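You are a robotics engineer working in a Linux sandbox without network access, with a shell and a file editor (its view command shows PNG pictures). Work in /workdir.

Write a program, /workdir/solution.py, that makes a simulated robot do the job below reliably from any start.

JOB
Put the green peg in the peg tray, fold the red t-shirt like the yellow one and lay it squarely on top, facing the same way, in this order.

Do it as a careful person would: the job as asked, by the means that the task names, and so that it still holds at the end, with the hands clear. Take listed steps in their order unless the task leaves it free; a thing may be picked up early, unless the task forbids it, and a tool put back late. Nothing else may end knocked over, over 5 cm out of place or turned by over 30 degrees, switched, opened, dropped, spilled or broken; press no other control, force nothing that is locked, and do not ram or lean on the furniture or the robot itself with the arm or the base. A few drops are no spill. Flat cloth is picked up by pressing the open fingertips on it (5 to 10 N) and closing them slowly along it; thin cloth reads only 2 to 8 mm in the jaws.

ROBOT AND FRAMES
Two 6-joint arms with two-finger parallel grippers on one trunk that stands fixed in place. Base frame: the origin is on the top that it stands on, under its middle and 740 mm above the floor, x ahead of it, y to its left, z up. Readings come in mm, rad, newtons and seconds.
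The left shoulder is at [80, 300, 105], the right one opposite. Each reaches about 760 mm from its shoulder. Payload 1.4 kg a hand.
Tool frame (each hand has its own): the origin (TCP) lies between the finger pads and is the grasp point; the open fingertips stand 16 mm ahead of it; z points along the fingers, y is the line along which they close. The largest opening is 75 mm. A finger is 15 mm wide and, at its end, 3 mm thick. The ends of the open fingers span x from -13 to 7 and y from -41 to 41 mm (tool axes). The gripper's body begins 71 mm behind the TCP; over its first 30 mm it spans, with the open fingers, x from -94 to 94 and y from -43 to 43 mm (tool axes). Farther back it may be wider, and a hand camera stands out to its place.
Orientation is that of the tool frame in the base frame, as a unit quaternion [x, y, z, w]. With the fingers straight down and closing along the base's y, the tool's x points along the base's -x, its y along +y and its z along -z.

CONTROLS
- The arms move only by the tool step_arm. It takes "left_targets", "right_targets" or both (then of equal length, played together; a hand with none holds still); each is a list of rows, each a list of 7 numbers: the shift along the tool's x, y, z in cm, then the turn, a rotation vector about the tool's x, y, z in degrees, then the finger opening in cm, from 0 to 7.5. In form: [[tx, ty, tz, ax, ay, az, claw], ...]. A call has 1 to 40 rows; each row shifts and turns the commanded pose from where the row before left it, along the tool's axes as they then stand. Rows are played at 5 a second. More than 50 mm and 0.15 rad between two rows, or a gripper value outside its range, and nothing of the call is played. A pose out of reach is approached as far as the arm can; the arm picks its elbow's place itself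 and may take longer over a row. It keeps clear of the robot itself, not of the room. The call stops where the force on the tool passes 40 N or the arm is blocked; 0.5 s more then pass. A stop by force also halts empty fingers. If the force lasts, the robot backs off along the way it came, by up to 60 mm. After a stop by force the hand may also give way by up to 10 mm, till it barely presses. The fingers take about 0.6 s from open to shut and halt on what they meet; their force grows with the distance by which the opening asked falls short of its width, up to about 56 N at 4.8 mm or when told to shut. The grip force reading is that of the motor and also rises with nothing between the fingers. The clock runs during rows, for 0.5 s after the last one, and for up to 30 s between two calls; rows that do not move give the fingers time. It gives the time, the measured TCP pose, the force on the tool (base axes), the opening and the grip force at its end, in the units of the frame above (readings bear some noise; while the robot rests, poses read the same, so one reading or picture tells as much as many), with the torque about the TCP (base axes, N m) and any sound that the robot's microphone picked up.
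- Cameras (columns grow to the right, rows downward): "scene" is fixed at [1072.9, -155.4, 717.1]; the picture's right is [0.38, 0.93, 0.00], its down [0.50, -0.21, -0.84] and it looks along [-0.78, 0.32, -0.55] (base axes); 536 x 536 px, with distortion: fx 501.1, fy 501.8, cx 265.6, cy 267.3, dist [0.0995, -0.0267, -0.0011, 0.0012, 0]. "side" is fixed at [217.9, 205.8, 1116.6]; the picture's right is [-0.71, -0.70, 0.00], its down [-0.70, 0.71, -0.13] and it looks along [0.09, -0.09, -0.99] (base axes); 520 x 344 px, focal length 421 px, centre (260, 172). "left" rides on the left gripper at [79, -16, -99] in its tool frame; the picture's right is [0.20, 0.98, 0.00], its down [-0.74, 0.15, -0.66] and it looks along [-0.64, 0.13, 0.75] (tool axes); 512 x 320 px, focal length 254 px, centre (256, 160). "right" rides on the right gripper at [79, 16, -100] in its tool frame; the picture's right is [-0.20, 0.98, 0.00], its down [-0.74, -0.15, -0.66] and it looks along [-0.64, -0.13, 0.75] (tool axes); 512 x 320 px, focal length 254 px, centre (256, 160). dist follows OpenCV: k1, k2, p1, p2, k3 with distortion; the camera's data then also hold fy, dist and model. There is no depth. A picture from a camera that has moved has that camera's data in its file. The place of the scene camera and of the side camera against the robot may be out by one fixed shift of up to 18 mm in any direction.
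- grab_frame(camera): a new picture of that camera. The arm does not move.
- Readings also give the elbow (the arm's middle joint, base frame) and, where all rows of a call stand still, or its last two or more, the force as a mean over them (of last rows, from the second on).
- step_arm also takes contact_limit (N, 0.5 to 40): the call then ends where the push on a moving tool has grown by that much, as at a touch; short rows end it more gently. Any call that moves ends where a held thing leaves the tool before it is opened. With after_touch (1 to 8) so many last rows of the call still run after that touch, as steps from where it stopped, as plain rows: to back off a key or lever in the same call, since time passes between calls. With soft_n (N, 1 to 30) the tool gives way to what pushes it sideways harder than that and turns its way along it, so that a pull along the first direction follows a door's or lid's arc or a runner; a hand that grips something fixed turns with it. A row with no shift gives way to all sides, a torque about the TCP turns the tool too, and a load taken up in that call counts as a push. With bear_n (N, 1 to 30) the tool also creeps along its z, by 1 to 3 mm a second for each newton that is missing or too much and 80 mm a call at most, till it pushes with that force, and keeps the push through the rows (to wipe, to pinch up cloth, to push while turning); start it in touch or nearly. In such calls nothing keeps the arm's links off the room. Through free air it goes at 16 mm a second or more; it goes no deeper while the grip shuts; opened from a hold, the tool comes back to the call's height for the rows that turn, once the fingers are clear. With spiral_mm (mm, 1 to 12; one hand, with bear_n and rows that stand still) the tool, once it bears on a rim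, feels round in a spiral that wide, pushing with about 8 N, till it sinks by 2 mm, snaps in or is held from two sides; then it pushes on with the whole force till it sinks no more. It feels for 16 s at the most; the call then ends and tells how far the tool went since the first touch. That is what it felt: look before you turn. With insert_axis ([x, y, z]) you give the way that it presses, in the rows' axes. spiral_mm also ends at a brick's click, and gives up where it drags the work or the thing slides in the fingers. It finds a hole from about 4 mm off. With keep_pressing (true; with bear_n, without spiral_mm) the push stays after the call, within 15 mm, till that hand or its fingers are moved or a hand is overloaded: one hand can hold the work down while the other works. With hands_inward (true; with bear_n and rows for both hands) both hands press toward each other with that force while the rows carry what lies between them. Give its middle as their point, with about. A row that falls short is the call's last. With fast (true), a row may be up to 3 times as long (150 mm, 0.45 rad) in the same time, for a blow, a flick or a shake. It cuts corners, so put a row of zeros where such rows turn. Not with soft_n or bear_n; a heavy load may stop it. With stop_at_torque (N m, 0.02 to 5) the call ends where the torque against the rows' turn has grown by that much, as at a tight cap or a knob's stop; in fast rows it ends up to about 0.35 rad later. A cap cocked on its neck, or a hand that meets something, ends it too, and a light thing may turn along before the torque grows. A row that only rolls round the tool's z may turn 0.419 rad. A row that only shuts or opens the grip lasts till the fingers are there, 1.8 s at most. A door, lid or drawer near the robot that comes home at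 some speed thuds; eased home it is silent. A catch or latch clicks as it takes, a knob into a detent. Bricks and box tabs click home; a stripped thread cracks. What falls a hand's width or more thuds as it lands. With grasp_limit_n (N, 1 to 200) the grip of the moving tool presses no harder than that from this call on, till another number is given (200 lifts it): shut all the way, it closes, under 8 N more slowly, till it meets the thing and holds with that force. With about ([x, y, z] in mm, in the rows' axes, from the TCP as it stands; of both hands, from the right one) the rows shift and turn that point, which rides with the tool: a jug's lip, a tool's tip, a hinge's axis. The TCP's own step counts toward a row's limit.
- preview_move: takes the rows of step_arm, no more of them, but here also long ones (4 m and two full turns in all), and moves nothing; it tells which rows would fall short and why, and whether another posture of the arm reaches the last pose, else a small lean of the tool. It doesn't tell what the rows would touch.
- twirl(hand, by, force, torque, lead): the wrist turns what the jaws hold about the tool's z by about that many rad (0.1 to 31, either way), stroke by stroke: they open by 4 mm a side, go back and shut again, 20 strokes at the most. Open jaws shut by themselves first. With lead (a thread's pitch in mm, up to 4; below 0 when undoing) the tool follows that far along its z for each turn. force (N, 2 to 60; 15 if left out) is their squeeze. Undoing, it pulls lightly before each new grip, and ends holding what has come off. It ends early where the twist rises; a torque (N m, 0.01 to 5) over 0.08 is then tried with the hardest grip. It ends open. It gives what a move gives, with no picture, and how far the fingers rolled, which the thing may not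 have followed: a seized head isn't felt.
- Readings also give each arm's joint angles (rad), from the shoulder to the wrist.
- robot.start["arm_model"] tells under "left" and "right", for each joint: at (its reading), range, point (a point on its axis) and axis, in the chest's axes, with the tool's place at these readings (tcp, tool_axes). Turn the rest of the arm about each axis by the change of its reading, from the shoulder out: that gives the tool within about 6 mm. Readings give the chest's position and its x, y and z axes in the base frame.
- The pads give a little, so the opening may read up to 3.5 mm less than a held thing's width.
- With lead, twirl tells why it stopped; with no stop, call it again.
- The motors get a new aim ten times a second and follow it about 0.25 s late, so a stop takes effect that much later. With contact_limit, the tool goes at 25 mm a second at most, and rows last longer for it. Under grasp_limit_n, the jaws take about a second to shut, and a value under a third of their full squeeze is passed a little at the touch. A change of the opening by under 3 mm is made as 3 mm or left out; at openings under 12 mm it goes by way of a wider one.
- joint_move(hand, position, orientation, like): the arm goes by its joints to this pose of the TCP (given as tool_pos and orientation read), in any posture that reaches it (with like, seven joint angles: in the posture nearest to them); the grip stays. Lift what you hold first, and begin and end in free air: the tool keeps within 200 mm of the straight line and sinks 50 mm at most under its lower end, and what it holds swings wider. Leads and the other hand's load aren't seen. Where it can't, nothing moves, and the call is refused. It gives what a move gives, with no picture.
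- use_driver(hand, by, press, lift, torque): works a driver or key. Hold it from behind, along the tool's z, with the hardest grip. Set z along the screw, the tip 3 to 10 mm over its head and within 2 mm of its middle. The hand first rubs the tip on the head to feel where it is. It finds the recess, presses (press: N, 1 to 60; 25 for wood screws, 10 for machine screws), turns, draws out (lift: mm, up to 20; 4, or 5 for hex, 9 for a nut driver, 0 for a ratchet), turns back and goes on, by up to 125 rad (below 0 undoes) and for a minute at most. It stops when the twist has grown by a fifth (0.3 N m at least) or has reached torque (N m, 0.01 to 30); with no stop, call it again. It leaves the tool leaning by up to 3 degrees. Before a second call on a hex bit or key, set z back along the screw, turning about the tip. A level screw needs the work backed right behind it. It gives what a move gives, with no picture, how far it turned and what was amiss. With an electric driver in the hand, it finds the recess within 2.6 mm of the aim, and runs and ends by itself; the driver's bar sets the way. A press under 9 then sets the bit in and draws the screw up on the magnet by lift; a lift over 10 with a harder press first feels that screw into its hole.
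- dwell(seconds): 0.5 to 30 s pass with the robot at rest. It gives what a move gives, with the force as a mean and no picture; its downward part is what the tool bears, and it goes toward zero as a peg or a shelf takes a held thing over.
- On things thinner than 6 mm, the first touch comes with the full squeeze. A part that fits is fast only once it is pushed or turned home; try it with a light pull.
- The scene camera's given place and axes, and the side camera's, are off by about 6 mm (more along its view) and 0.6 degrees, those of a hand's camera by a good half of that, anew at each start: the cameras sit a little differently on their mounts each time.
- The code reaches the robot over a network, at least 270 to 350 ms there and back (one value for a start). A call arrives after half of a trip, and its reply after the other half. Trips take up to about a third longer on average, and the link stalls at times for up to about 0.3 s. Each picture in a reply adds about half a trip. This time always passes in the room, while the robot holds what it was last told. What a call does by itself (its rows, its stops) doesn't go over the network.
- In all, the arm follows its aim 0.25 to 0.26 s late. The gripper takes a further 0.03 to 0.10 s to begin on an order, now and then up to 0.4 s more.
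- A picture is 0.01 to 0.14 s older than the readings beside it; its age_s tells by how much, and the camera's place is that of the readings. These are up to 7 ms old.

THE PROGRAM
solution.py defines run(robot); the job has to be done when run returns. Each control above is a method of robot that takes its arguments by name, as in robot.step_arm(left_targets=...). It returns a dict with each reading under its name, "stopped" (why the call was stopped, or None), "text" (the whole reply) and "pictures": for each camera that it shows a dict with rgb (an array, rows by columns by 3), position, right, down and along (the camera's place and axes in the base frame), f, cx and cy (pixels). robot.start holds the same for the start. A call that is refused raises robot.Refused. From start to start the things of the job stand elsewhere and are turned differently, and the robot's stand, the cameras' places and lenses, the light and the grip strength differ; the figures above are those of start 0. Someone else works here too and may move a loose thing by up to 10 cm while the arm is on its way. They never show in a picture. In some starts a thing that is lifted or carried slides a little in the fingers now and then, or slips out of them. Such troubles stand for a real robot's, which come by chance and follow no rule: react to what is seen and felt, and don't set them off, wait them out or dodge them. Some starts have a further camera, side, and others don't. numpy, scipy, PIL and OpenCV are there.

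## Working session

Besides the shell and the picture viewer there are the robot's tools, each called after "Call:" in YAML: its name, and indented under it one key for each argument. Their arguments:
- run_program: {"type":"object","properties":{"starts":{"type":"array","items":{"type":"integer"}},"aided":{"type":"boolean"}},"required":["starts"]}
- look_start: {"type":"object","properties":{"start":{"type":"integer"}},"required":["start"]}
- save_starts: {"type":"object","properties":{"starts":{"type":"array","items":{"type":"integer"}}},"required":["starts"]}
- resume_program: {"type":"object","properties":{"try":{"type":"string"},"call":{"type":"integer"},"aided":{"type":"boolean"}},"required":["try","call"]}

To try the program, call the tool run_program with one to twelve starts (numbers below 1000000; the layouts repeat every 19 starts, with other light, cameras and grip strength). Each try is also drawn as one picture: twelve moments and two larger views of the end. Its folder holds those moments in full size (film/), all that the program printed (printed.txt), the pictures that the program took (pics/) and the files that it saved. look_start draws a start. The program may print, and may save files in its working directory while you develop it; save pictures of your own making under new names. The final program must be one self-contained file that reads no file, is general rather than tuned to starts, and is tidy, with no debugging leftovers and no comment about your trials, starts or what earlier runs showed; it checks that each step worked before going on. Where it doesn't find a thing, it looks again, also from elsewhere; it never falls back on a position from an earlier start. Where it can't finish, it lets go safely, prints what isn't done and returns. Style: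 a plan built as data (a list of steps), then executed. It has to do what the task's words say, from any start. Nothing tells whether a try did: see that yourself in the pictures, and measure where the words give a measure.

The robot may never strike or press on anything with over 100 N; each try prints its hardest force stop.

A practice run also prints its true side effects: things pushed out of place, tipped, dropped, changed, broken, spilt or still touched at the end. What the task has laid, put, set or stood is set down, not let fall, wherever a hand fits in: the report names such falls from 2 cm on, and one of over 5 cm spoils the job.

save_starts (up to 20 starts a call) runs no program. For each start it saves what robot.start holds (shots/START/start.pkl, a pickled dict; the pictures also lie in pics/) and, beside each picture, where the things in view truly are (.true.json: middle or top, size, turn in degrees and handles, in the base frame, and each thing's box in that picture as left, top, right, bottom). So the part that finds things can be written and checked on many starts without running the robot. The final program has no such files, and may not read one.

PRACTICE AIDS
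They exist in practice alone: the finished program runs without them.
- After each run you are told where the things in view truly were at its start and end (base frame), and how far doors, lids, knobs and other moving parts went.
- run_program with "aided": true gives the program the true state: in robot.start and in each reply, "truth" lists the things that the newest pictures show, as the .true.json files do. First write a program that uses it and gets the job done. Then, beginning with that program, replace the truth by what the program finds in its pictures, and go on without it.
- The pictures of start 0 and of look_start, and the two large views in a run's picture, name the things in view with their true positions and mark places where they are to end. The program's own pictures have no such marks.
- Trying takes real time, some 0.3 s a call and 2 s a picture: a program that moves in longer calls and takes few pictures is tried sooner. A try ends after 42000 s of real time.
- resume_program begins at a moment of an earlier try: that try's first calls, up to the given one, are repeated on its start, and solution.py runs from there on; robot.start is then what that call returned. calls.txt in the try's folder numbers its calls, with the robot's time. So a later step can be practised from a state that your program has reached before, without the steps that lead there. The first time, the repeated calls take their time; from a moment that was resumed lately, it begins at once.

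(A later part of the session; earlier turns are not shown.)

```bash
cd /workdir; ls; wc -l src/* dev/r14.py; cat dev/r14.py
```

```text
dev
pics
runs
shots
solution.py
src
start0
  192 src/1_kin.py
  157 src/2_arms.py
  195 src/3_see.py
  181 src/4_work.py
  284 src/5_job.py
   81 src/dbg.py
    2 src/mk.sh
   10 dev/r14.py
 1102 total
ORDER=[0,1,2,4,5,7,8,9,12,13,15,16]
wrap(Job,'find_pile',lambda s,r,*a: log('   pile',s.pile.centre,round(math.degrees(s.pile.angle)),'true',[(tt(DBG['truth'][n]['centre']),DBG['truth'][n]['yaw']+45) for n in ('folded yellow t-shirt','folded blue t-shirt') if n in DBG['truth']]))
def run(robot):
    n=layout(robot); k=ORDER.index(n) if n in ORDER else n
    plan=list(PLAN)
    VAR.update(back=('push','press')[k//2%2], apex=(135,155)[k%2], side=(46,56)[k//4%2])
    if k%3==2:
        VAR.update(strip=1, inset=(30,45)[k//3%2], half=44, side=56); plan.insert(3,Job.fold_sides)
    DBG['scene']=('fold_in_half','lay_on_pile','return_pile')
    log('VARIANT',n,VAR); drive(robot,plan)
```

```bash
cd /workdir; cat src/5_job.py
```

```text
# ----------------------------------------------------------------------------------- the job

VAR = dict(bite=34, sweep=1.0, rise=0.2, tent=36, lean=0.6, strip=0, inset=22, half=42, side=46, back="push", apex=135, force=5)

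PEG_LENGTH, PILE_SIZE = 100.0, (226.0, 186.0)


def edge_pinch(edge, inward, opening=None):
    """A pinch with the outer finger just on the cloth's edge, which it sweeps to the inner one."""
    opening = opening or VAR["bite"]
    return Pinch(edge * FLAT + inward * (opening / 2 + 5) + edge[2] * UP, inward, opening, VAR["sweep"] * inward * opening / 2)


def held_point(pinch):
    """The spot of the cloth that ends between the fingertips."""
    return pinch.point + pinch.closing * pinch.opening / 2


def pair(middle, angle, span):
    return {"left": middle + toward(angle) * span / 2, "right": middle - toward(angle) * span / 2}


def lifting(pinches, top, turn):
    """Stations from the pinches up to the places top, rising first."""
    stations = []
    for part, rise in ((0.0, 0.2), (0.1, 0.45), (0.3, 0.75), (0.6, 0.97)):
        start = {hand: pinch.point for hand, pinch in pinches.items()}
        lines = [places["left"] - places["right"] for places in (start, top)]
        middle = sum((1 - part) * start[hand] + part * top[hand] for hand in HANDS) / 2
        span = length(lines[0] * FLAT) + (length(lines[1] * FLAT) - length(lines[0] * FLAT)) * part
        places = pair(middle * FLAT, bearing(lines[0]) + turn * (part + rise) / 2, span)
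        stations.append(Station({hand: places[hand] + rise * top[hand][2] * UP for hand in HANDS}, turn * (part + rise) / 2))
    return stations


class Job(Bench):
    def find_pile(self, colours=("yellow",), height=PILE_RIM):
        """The pile, with its angle toward the collar."""
        field = self.map(colours, height)
        field[GRID[..., 1] > -20] = np.minimum(field[GRID[..., 1] > -20], 0)
        outlines = blobs(field, 6000)
        if not outlines:
            raise Setback("the pile is not in view")
        guess = Box(outlines[0].mean(0), math.pi / 2, PILE_SIZE)
        for step, reach in ((4, 70), (1, 8)):
            centre, angle, score = fit_shape(field, corners_of(PILE_SIZE), guess.centre,
                                             guess.angle + np.radians(step * np.arange(-7, 8)), reach, 200)
            guess = Box(centre * FLAT + PILE_TOP * UP, angle, PILE_SIZE)
        self.pile = guess
        self.arms.boxes = [self.tray, self.pile]
        self.room = (self.pile.centre + corners_of(self.pile.size) @ turned(self.pile.angle)[:, :2].T)[:, 0].min()

    def find_furniture(self):
        self.tray = self.find_box(TRAY_COLOURS, TRAY_TOP, ((125, 185), (65, 115)))
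        self.find_pile()
        self.home = self.pile

    def put_peg(self):
        arms = self.arms
        self.look()
        self.find_furniture()
        peg = self.find_box(["green"], PEG_TOP - 4, ((75, 135), (8, 34)))
        posture, pinches = self.stance({"left": Pinch(peg.centre * FLAT + 4 * UP, left_of(toward(peg.angle)), 0)})
        arms.travel(arms.shifted(posture, 62 * UP + 14 * left_of(pinches["left"].closing)), 70)
        seen = self.find_again(self.grab("left"), ["green"], peg._replace(size=(PEG_LENGTH, 18)))
        closing = left_of(toward(seen.angle))
        closing *= np.sign(closing @ pinches["left"].closing)
        posture = arms.through(posture, [{"left": gripping(seen.centre * FLAT + 4 * UP, closing)}])[0][0]
        self.settle(posture, 48)
        arms.move([Leg([arms.shifted(posture, 6 * UP)], 48, 14), Leg([posture], 48, 8), Leg([posture], 0)], grasp_limit_n=25)
        if not 11 < arms.opening("left") < 22:
            raise Setback("the peg is not between the fingers")
        miss = (seen.centre - peg.centre) * FLAT
        self.offset += miss

        tray = self.tray._replace(centre=self.tray.centre + miss)
        posture, pinches = self.stance({"left": Pinch(tray.centre * FLAT + 10 * UP, left_of(toward(tray.angle)), 0)})
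        arms.travel(arms.shifted(posture, 95 * UP + 25 * left_of(pinches["left"].closing) - 60 * pinches["left"].closing), 0)
        view = self.grab("left")
        tray = self.find_again(view, TRAY_COLOURS[:2], tray)
        closing = left_of(toward(tray.angle))
        closing *= np.sign(closing @ pinches["left"].closing)
        other = GRID[(view.map(["blue"], 18) > 0) & (np.linalg.norm(GRID - tray.centre * FLAT, axis=2) < 70)]
        aside = -13 * np.sign((other.mean(0) - tray.centre) @ closing) if len(other) > 30 else 0
        tip, axes = arms.pose("left")
        ahead = (GRID[view.map(["green"], tip[2] + 10) > 0] - tip) @ left_of(closing)
        slid = np.clip(np.percentile(ahead, 99.5) - PEG_LENGTH / 2, -30, 30) if len(ahead) > 20 else 0
        place = tray.centre * FLAT + aside * closing - slid * left_of(closing) + 10 * UP
        posture = arms.through(posture, [{"left": gripping(place, closing)}])[0][0]
        arms.move([Leg([arms.shifted(posture, 60 * UP)], 0, 25)])
        self.settle(arms.shifted(posture, 8 * UP), 0)
        arms.move([Leg([arms.shifted(posture, 6 * UP)], 0, 14), Leg([posture], 0, 8), Leg([posture], 27),
                   Leg([arms.shifted(posture, 50 * UP)], 27, 20)], grasp_limit_n=200)
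        self.look()
        self.find_furniture()

    def open_heap(self):
        outline = self.cloth(14)
        gaps = np.linalg.norm(outline[::2, None] - outline[::2], axis=2)
        ends = sorted(outline[::2][list(np.unravel_index(gaps.argmax(), gaps.shape))], key=lambda end: end @ at(1, 1))
        ends = [farthest(outline, end - other) for end, other in (ends, ends[::-1])]
        line = unit(ends[1] - ends[0])
        pinches = {"right": Pinch(ends[0] + 15 * line + UP, line, 55), "left": Pinch(ends[1] - 19 * line + UP, left_of(line), 55)}
        span, middle, edge = gaps.max() + 22, np.clip(self.room - 280, 200, 230), self.edge
        last = min(edge + 305, -50)
        way = [(edge - 75, 315, 0), (edge - 75, 185, 0), (edge - 20, 75, 0), (edge + 80, 38, 0), (edge + 180, 36, 0.04),
               (last - 37, 30, 0.14), (last, 10, 0.2)]
        stations = [Station(pair(at(middle, inward, up), angle, span - 2 * index), angle - bearing(line))
                    for index, (inward, up, angle) in enumerate(way)]
        self.carry(pinches, [Leg(lifting(pinches, stations[0].places, -bearing(line)) + stations, 0)], opening=50, height=14)
        self.look()

    def bare_side(self):
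        outline, edge = self.cloth(), self.edge
        sleeve = farthest(outline[outline[:, 0] > outline[:, 0].mean()], at(0.5, 1))
        hem = farthest(outline[outline[:, 1] < edge + 180], at(1, -0.35))
        line = unit(sleeve - hem)
        hem = hem + line * max(0, edge + 10 - hem[1]) / line[1]
        pinches = {"right": edge_pinch(hem + 20 * left_of(line) + 3 * UP, line, 46),
                   "left": Pinch(sleeve + 20 * inward_at(outline, sleeve) + 2 * UP, left_of(line), 46)}
        span = length(held_point(pinches["right"]) - pinches["left"].point) - 5
        rise, last, start = VAR["rise"] * span, edge + 312 if VAR["strip"] else min(edge + 305, -45), np.clip(self.room - 400, 100, 140)
        way = [(edge - 70, 310, 0, rise), (edge - 70, 180, 0, rise), (edge - 25, 70, 0.45 * rise, 0.8 * rise),
               (edge + 70, 38, 0.85 * rise, 0.45 * rise), (edge + 190, 36, rise, 15), (last - 35, 30, rise, 5), (last, 10, rise, 0)]
        stations = []
        for inward, up, ahead, above in way:
            ahead = min(ahead, 0.5 * start - 72 - inward)
            along = math.sqrt(span ** 2 - ahead ** 2 - above ** 2)
            stations.append(Station({"right": at(start, inward, up), "left": at(start + along, inward + ahead, up + above)},
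                                    math.atan2(ahead, along) - bearing(line)))
        self.carry(pinches, [Leg(lifting(pinches, stations[0].places, -bearing(line)) + stations, 0)], opening=46)
        self.look()

    def fold_sides(self):
        outline, edge = self.cloth(), self.edge
        corner = farthest(outline, at(-1, -0.8))
        seam, up = line_through(stretch(outline, corner, -40, -190))
        hem = crossing(outline, seam + 62 * left_of(up), -up)
        neck = farthest(outline[(outline - seam) @ left_of(up) < 150], up + 0.15 * left_of(up))
        shoulder = stretch(outline, neck, 38, 43).mean(0)
        line = unit(shoulder - hem)
        pinches = {"right": Pinch(hem + 18 * line + 3 * UP, left_of(line), VAR["tent"]),
                   "left": Pinch(shoulder - 20 * line + 3 * UP, left_of(line), VAR["tent"])}
        span, angle = np.clip(length(pinches["left"].point - pinches["right"].point), 350, 370), 0.08
        last = at(min(self.room - 70, 455), edge + 334) - toward(angle) * span / 2
        way = [(edge - 75, 310, 0), (edge - 75, 190, 0), (edge - 25, 75, 0.03), (edge + 70, 38, 0.06), (edge + 170, 38, angle),
               (edge + 250, 72, angle), (last[1], 142, angle)]
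        stations = [Station(pair(at(last[0] + 0.04 * (last[1] - inward), inward, up), turn, span), turn - bearing(line))
                    for inward, up, turn in way]
        route = [Leg(lifting(pinches, stations[0].places, -bearing(line)) + stations, 0)]
        self.take(pinches, route)
        self.lead(route)

        self.views = [self.grab("side")]
        outline, held = self.cloth(), stations[-1].places
        seam, up = line_through(stretch(outline, crossing(outline, held["right"] * FLAT + 110 * ALONG, -INWARD), 80, -80))
        across = left_of(toward(angle))
        ends = {hand: held[hand] * FLAT - across * ((held[hand] - seam) @ left_of(up) + beyond)
                for hand, beyond in (("right", 116), ("left", 121))}
        log("   seam", seam, round(math.degrees(bearing(up))), ends, "edge", edge)
        way = [(232, 162, 0), (165, 148, 0.4), (105, 95, 1), (72, 45, 1), (28, 34, 1), (0, 16, 1)]
        stations = [Station({hand: end + short * across + up * UP for hand, end in ends.items()},
                            angle - bearing(line), -UP + lean * VAR["lean"] * across) for short, up, lean in way]
        self.lead([Leg(stations, 0, 36)])
        self.release(stations[-1], -26 * across, 30)
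        self.look()

    def fold_in_half(self):
        outline, edge = self.cloth(), self.edge
        if VAR["strip"]:
            up = toward(box_round(outline).angle)
            middle = outline.mean(0) + up * ((outline @ up).max() - 216 - outline.mean(0) @ up)
        else:
            corner = farthest(outline, at(-1, -0.8))
            along_seam = line_through(stretch(outline, corner, -40, -190))[1]
            hem, along_hem = line_through(stretch(outline, corner, 40, 190))
            up = unit(along_seam - left_of(along_hem))
            middle = hem + 201 * up
        across = left_of(up)
        points = {hand: crossing(outline, middle, side * across) - VAR["inset"] * side * across for hand, side in (("left", 1), ("right", -1))}
        points["right"] += across * max(0, edge + 26 - points["right"][1])
        pinches = {hand: Pinch(point + (6 if VAR["strip"] else 3) * UP, up, VAR["half"]) for hand, point in points.items()}
        span, start = length(points["left"] - points["right"]) + 2, sum(points.values()) / 2
        end = at(100, min(-112 - span / 2, edge + 165))
        top = end + 210 * ALONG
        stations = [Station(pair((1 - part) * start + part * top + height * UP, bearing(across) - part * bearing(up), span),
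                            -part * bearing(up), hinge=across) for part, height in ((0, 50), (0.05, 120), (0.3, 200), (0.7, 250), (1, 245))]
        way = [(215, 212, 0.4), (185, 190, 0.8), (135, 152, 1), (75, 100, 1), (28, 45, 1), (0, 20, 1)]
        laying = [Station(pair(end + ahead * ALONG + height * UP, math.pi / 2, span), -bearing(up), -UP + lean * VAR["lean"] * ALONG, across)
                  for ahead, height, lean in way]
        self.carry(pinches, [Leg(stations, 0, 40), Leg(laying, 0, 32)], -26 * ALONG, 30, 8 if VAR["strip"] else 3)
        self.look()

    def stroke(self, start, end, opening, force=0.0, pointing=-UP):
        """Slide the left fingertips from start to end, pressing down with force."""
        arms, way = self.arms, unit(end - start)
        posture, pinches = self.stance({"left": Pinch(start, left_of(way), opening, pointing=pointing)})
        goals = [{"left": gripping(start + part * (end - start), pinches["left"].closing, pointing)} for part in np.linspace(0, 1, 6)]
        postures = arms.through(posture, goals)[0]
        aims = [pressing(one, force) for one in postures]
        arms.travel(arms.shifted(posture, 50 * UP), opening)
        arms.move([Leg([arms.shifted(posture, 12 * UP)], opening, 16), Leg([posture, aims[0]], opening, 9), Leg(aims[1:], opening, 22),
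                   Leg([arms.shifted(postures[-1], 25 * UP - 8 * way * (force == 0))], opening, 16),
                   Leg([arms.raised(postures[-1], 130)], opening)])

    def fetch_pile(self):
        pile = self.pile
        goal = at(np.clip(np.percentile(self.cloth()[:, 0], 97) + 112, 395, 430), self.edge + 160, PILE_TOP)
        way = unit(goal - pile.centre)
        self.stroke(pile.centre + 55 * way, goal + 70 * way, 60, 3)
        self.look()
        self.find_pile()

    def lay_on_pile(self):
        outline, pile, strip = self.cloth(8), self.pile, VAR["strip"]
        middle = outline.mean(0)
        fold, side = line_through(stretch(outline, crossing(outline, middle, -ALONG), *((-50, 50) if strip else (-80, 80))))
        up = -left_of(side)
        if strip:
            points = {hand: crossing(outline, fold + ahead * up, side) - 22 * side for hand, ahead in (("right", 24), ("left", 168))}
        else:
            corner = crossing(outline, fold + 20 * up, -side) - 20 * up
            points = {hand: corner + 238 * side + ahead * up for hand, ahead in (("right", 20), ("left", 172))}
        line, span = unit(points["left"] - points["right"]), length(points["left"] - points["right"])
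        pinches = {hand: Pinch(point + (10 if strip else 4) * UP, left_of(line), VAR["side"]) for hand, point in points.items()}
        collar = toward(pile.angle)
        across, turn = -left_of(collar), pile.angle - bearing(line)
        centre = pile.centre + collar * (span / 2 + 22 - 109)

        def station(beyond, height, lean=0.0):
            return Station(pair(centre + beyond * across + height * UP, pile.angle, span + 2), turn, -UP + lean * VAR["lean"] * across, line)

        if strip:
            laying = [(-60, 250), (10, 200), (65, 165), (92, 145)], [(55, 128, 0.6), (10, 90, 1), (-30, 48, 1), (-62, 26, 1)]
        else:
            laying = ([(-110, 330), (-60, 290), (15, 218), (70, 205), (VAR["apex"] - 13, 178), (VAR["apex"], 155)],
                      [(89, 150, 0.4), (29, 95, 1), (-4, 50, 1), (-48, 40, 1), (-76, 24, 1)])
        inward, outward = ([station(*one) for one in part] for part in laying)
        start, top = sum(points.values()) / 2, sum(inward[0].places.values()) / 2
        lift = [Station(pair((1 - part) * start + part * top * FLAT - back * side + rise * top[2] * UP, bearing(line) + swing * turn, span + 2), swing * turn, hinge=line)
                for part, back, rise, swing in ((0, 5, 0.15, 0), (0, 25, 0.4, 0), (0.1, 60, 0.7, 0.05), (0.4, 50, 0.95, 0.35), (0.7, 25, 1, 0.7))]
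        route = [Leg(lift + inward[:1], 0, 40), Leg(inward[1:], 0, 30), Leg(outward, 0, 28)]

        posture, self.pinches = self.stance(pinches, route)
        here = dict(self.misses)
        self.misses = {hand: np.zeros(3) for hand in HANDS}
        ending = self.arms.through(posture, [{hand: goal_at(one, hand, pinch, 0) for hand, pinch in self.pinches.items()}
                                             for leg in route for one in leg.postures])[0][-1]
        self.line_up(self.arms.shifted(ending, -12 * UP), 0, PILE_RIM, "yellow")
        there, self.misses = self.misses, here
        self.take(pinches, route, 12 if strip else 6)
        self.lead([Leg(lift[:3], 0, 40)])
        self.misses = there
        self.lead([Leg(lift[3:] + inward[:1], 0, 40)])
        self.grab("scene")
        self.lead(route[1:2])
        self.grab("scene")
        self.grab("side")
        self.lead(route[2:])
        self.grab("scene")
        self.release(outward[-1], -26 * across, 32)
        self.look()

    def return_pile(self):
        for _ in range(3):
            pile, rest = self.pile, (self.home.centre - self.pile.centre) * FLAT
            if length(rest) < 18:
                break
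            way = unit(rest)
            self.arms.boxes = [self.tray, pile._replace(centre=pile.centre + 35 * UP)]
            if VAR["back"] == "press":
                self.arms.boxes = [self.tray]
                self.stroke(pile.centre + 50 * way + 14 * UP, pile.centre + rest + 65 * way + 14 * UP, 60, VAR["force"])
            else:
                self.arms.boxes = [self.tray]
                start = pile.centre * FLAT - 125 * way + 10 * UP
                self.stroke(start, start + (min(length(rest), 200) + 35) * way, 72, 0, -UP + 0.5 * way)
            self.look()
            self.find_pile(("yellow", "red", "blue"), 40)


PLAN = [Job.put_peg, Job.open_heap, Job.bare_side, Job.fold_in_half, Job.fetch_pile, Job.lay_on_pile, Job.return_pile]
```

```bash
cd /workdir; cat src/4_work.py
```

```text
# ------------------------------------------------------------------------- looking and taking

HOVER, PRESS = 42.0, 6.0
PEG_TOP, TRAY_TOP, PILE_TOP, PILE_RIM = 16.0, 30.0, 42.0, 33.0

# Where the fingers go down: their middle, the line along which they close, their opening, how far the hand moves
# while they close, so that one finger can stay where it is, the way they should point, and the tool axes found for it.
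Pinch = namedtuple("Pinch", "point closing opening sweep pointing axes", defaults=(np.zeros(3), -UP, None))

# A place for each hand, with the turn since the pinch and the way the fingers point.  With a hinge, the hand may
# only swing about that line of the cloth.
Station = namedtuple("Station", "places turn pointing hinge", defaults=(0.0, -UP, None))


def attitude(closing, pointing):
    tilt = np.cross(-UP, unit(pointing))
    upright = np.column_stack([left_of(closing), closing, -UP])
    return Rotation.from_rotvec(unit(tilt) * math.asin(min(1.0, length(tilt)))).as_matrix() @ upright


def goal_at(station, hand, pinch, miss):
    turn = turned(station.turn)
    wishes = list(zip(np.eye(3), attitude(turn @ pinch.closing, station.pointing).T, (1, 1, 1.5)))
    if station.hinge is not None:
        wishes.append((station.hinge @ pinch.axes, turn @ station.hinge, 3))
    return Goal(station.places[hand] + miss, wishes)


class Bench:
    """The robot at its table: looks at it, and takes hold of things where the hand cameras see them."""

    def __init__(self, robot):
        self.robot, self.arms = robot, Arms(robot)
        self.whites = {camera: View(camera, picture, self.arms).white
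                       for camera, picture in robot.start["pictures"].items()}
        self.offset, self.views, self.edge = np.zeros(3), [], None
        self.misses = {hand: np.zeros(3) for hand in HANDS}
        self.pinches, self.posture, self.pending = {}, {}, []

    def grab(self, camera):
        picture = self.robot.grab_frame(camera=camera)["pictures"][camera]
        view = View(camera, picture, self.arms, self.whites[camera], self.offset * (camera == "side"))
        self.whites[camera] = view.white
        return view

    def look(self):
        self.arms.park()
        self.views = [self.grab("side")]
        self.edge = self.views[0].front_edge()

    def map(self, colours, height, views=None):
        """The map from the first of the views that sees each cell; only what is on the table counts."""
        field = np.zeros(GRID_SHAPE, np.float32)
        for view in views or self.views:
            field = np.where(field == 0, view.map(colours, height), field)
        return np.where(GRID[..., 1] < self.edge - (20 if views else 0), np.float32(0 if views else -1), field)

    def find_box(self, colours, height, sizes):
        """The patch of these colours whose length and width lie within sizes."""
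        field = self.map(colours, height)
        for outline in blobs(field, 0.5 * sizes[0][0] * sizes[1][0]):
            box = box_round(outline, height)
            if all(low <= side <= high for side, (low, high) in zip(box.size, sizes)):
                centre, angle, _ = fit_shape(field, corners_of(box.size), box.centre,
                                             box.angle + np.radians(np.arange(-6, 7, 1.5)), 10)
                return Box(centre, angle, box.size)
        raise Setback("nothing %s of the right size is in view" % colours[0])

    def find_again(self, view, colours, box, slack=25.0):
        """The box as a hand camera sees it from close by."""
        centre, angle, score = fit_shape(self.map(colours, box.centre[2], [view]), corners_of(box.size), box.centre,
                                         box.angle + np.radians(np.arange(-12, 13, 2)), 50, slack)
        if score < 0.5:
            raise Setback("the %s thing is not where it was" % colours[0])
        return Box(centre, angle, box.size)

    def cloth(self, height=3.0):
        outlines = blobs(self.map(["red"], height), 8000)
        if not outlines:
            raise Setback("the red t-shirt is not in view")
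        return outlines[0]

    def miss(self, hand, point, height, colour="red"):
        """How far from its place in the overview the hand's camera sees the cloth around point."""
        half, reach, view = 70, 22, self.grab(hand)
        known = CELL * np.round(self.misses[hand] / CELL)
        seen = window(self.map([colour], height, [view]), point + known, half)
        spread = cv2.getGaussianKernel(2 * half + 1, 50 / CELL)
        shift, score = agreement(window(self.map([colour], height), point, half + reach),
                                 np.float32(seen * (spread @ spread.T)), 18.0)
        if score < 0.6:
            raise Setback("the cloth is not where it was")
        ray = point - view.position
        doubt = 1 / (1 + (1.3 * ray[2] / length(ray * FLAT)) ** 4)
        return known - shift + doubt * (shift @ unit(ray * FLAT)) * unit(ray * FLAT)

    def stance(self, pinches, route=()):
        """The posture for the pinches, and the pinches with the hands the way round that also suits the route."""
        arms, options, best = self.arms, [], None
        for hand, pinch in pinches.items():
            goals = [gripping(pinch.point, side * pinch.closing, pinch.pointing) for side in (1, -1)]
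            options.append([(hand, goal, solve_afresh(hand, goal, arms.boxes)[0][hand]) for goal in goals])
        stations = [station for leg in route for station in leg.postures][1::2]
        for choice in itertools.product(*options):
            goals = {hand: goal for hand, goal, _ in choice}
            posture = arms.through({hand: joints for hand, _, joints in choice}, [goals])[0][0]
            (posture,), cost = arms.through(posture, [goals])
            chosen = {hand: pinch._replace(closing=goals[hand].wishes[0][1], axes=pose_of(hand, posture[hand])[1])
                      for hand, pinch in pinches.items()}
            cost += 0.1 * sum(joints[5] ** 2 for joints in posture.values())
            if stations and (best is None or cost < best[0]):
                cost += 2 * arms.through(posture, [{hand: goal_at(one, hand, pinch, 0) for hand, pinch in chosen.items()}
                                                   for one in stations])[1]
            if best is None or cost < best[0]:
                best = cost, posture, chosen
        return best[1:]

    def line_up(self, posture, opening, height, colour="red"):
        """Hover over the posture's places and find by how much each hand has to shift to be over them."""
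        arms, points = self.arms, {hand: pose_of(hand, joints)[0] for hand, joints in posture.items()}
        arms.travel(arms.shifted(posture, {hand: self.misses[hand] + HOVER * UP for hand in posture}), opening)
        self.misses.update({hand: self.miss(hand, point, height, colour) for hand, point in points.items()})
        return arms.shifted(posture, self.misses)

    def settle(self, posture, opening):
        """Bring the fingertips to just over the posture, correcting for where the joints come to rest."""
        arms = self.arms
        for height in (30, 20):
            arms.move([Leg([arms.shifted(posture, height * UP)], opening, 12)], learn=True)
            if all(length((arms.pose(hand)[0] - pose_of(hand, joints)[0]) * FLAT) < 3 for hand, joints in posture.items()):
                break

    def take(self, pinches, route, height=3.0):
        """Pinch the cloth so that it can be led along the route."""
        arms, opening = self.arms, max(pinch.opening for pinch in pinches.values())
        posture, self.pinches = self.stance(pinches, route)
        posture = self.line_up(posture, opening, height)
        closed = arms.shifted(posture, {hand: pinch.sweep for hand, pinch in pinches.items()})
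        self.settle(posture, opening)
        arms.move([Leg([arms.shifted(posture, 8 * UP)], opening, 14), Leg([posture], opening, 9),
                   Leg([pressing(posture, PRESS)], opening, 16), Leg([pressing(closed, PRESS + 0.5)], 0, rows=4)])
        if min(map(arms.opening, pinches)) < HOLDING:
            raise Setback("the fingers closed on nothing")
        self.posture = closed
        self.pending = [Leg([arms.shifted(closed, 10 * UP)], 0)]

    def lead(self, route):
        """Take the hands along the route's stations."""
        legs, self.pending = self.pending, []
        for leg in route:
            stations = [{hand: goal_at(station, hand, pinch, self.misses[hand]) for hand, pinch in self.pinches.items()}
                        for station in leg.postures]
            legs.append(leg._replace(postures=self.arms.through(self.posture, stations)[0]))
            self.posture = legs[-1].postures[-1]
        self.arms.move(legs)
        if route[-1].opening == 0 and min(map(self.arms.opening, self.pinches)) < HOLDING:
            raise Setback("the cloth slipped from the fingers")

    def release(self, last, brush=np.zeros(3), opening=40):
        """Open the fingers at the last station, moving along brush, and lift them away."""
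        middle = sum(last.places.values()) / len(last.places)

        def moved(shift, apart=0):
            return [last._replace(places={hand: place + shift + unit(place - middle) * max(0, apart - length(place - middle))
                                          for hand, place in last.places.items()})]

        self.lead([Leg(moved(0.4 * brush + UP), opening, rows=2), Leg(moved(brush + 14 * UP), opening, 25),
                   Leg(moved(1.2 * brush + 45 * UP) + moved(1.3 * brush + 100 * UP, 120), opening)])

    def carry(self, pinches, route, brush=np.zeros(3), opening=40, height=3.0):
        self.take(pinches, route, height)
        self.lead(route)
        self.release(route[-1].postures[-1], brush, opening)

    def let_go(self):
        """Open the hands where they are, low enough that nothing falls, and clear them."""
        arms = self.arms
        posture = arms.posture()
        arms.move([Leg([arms.shifted(posture, 2 * UP)], 40, rows=3), Leg([arms.raised(posture)], 40, 30)])
```

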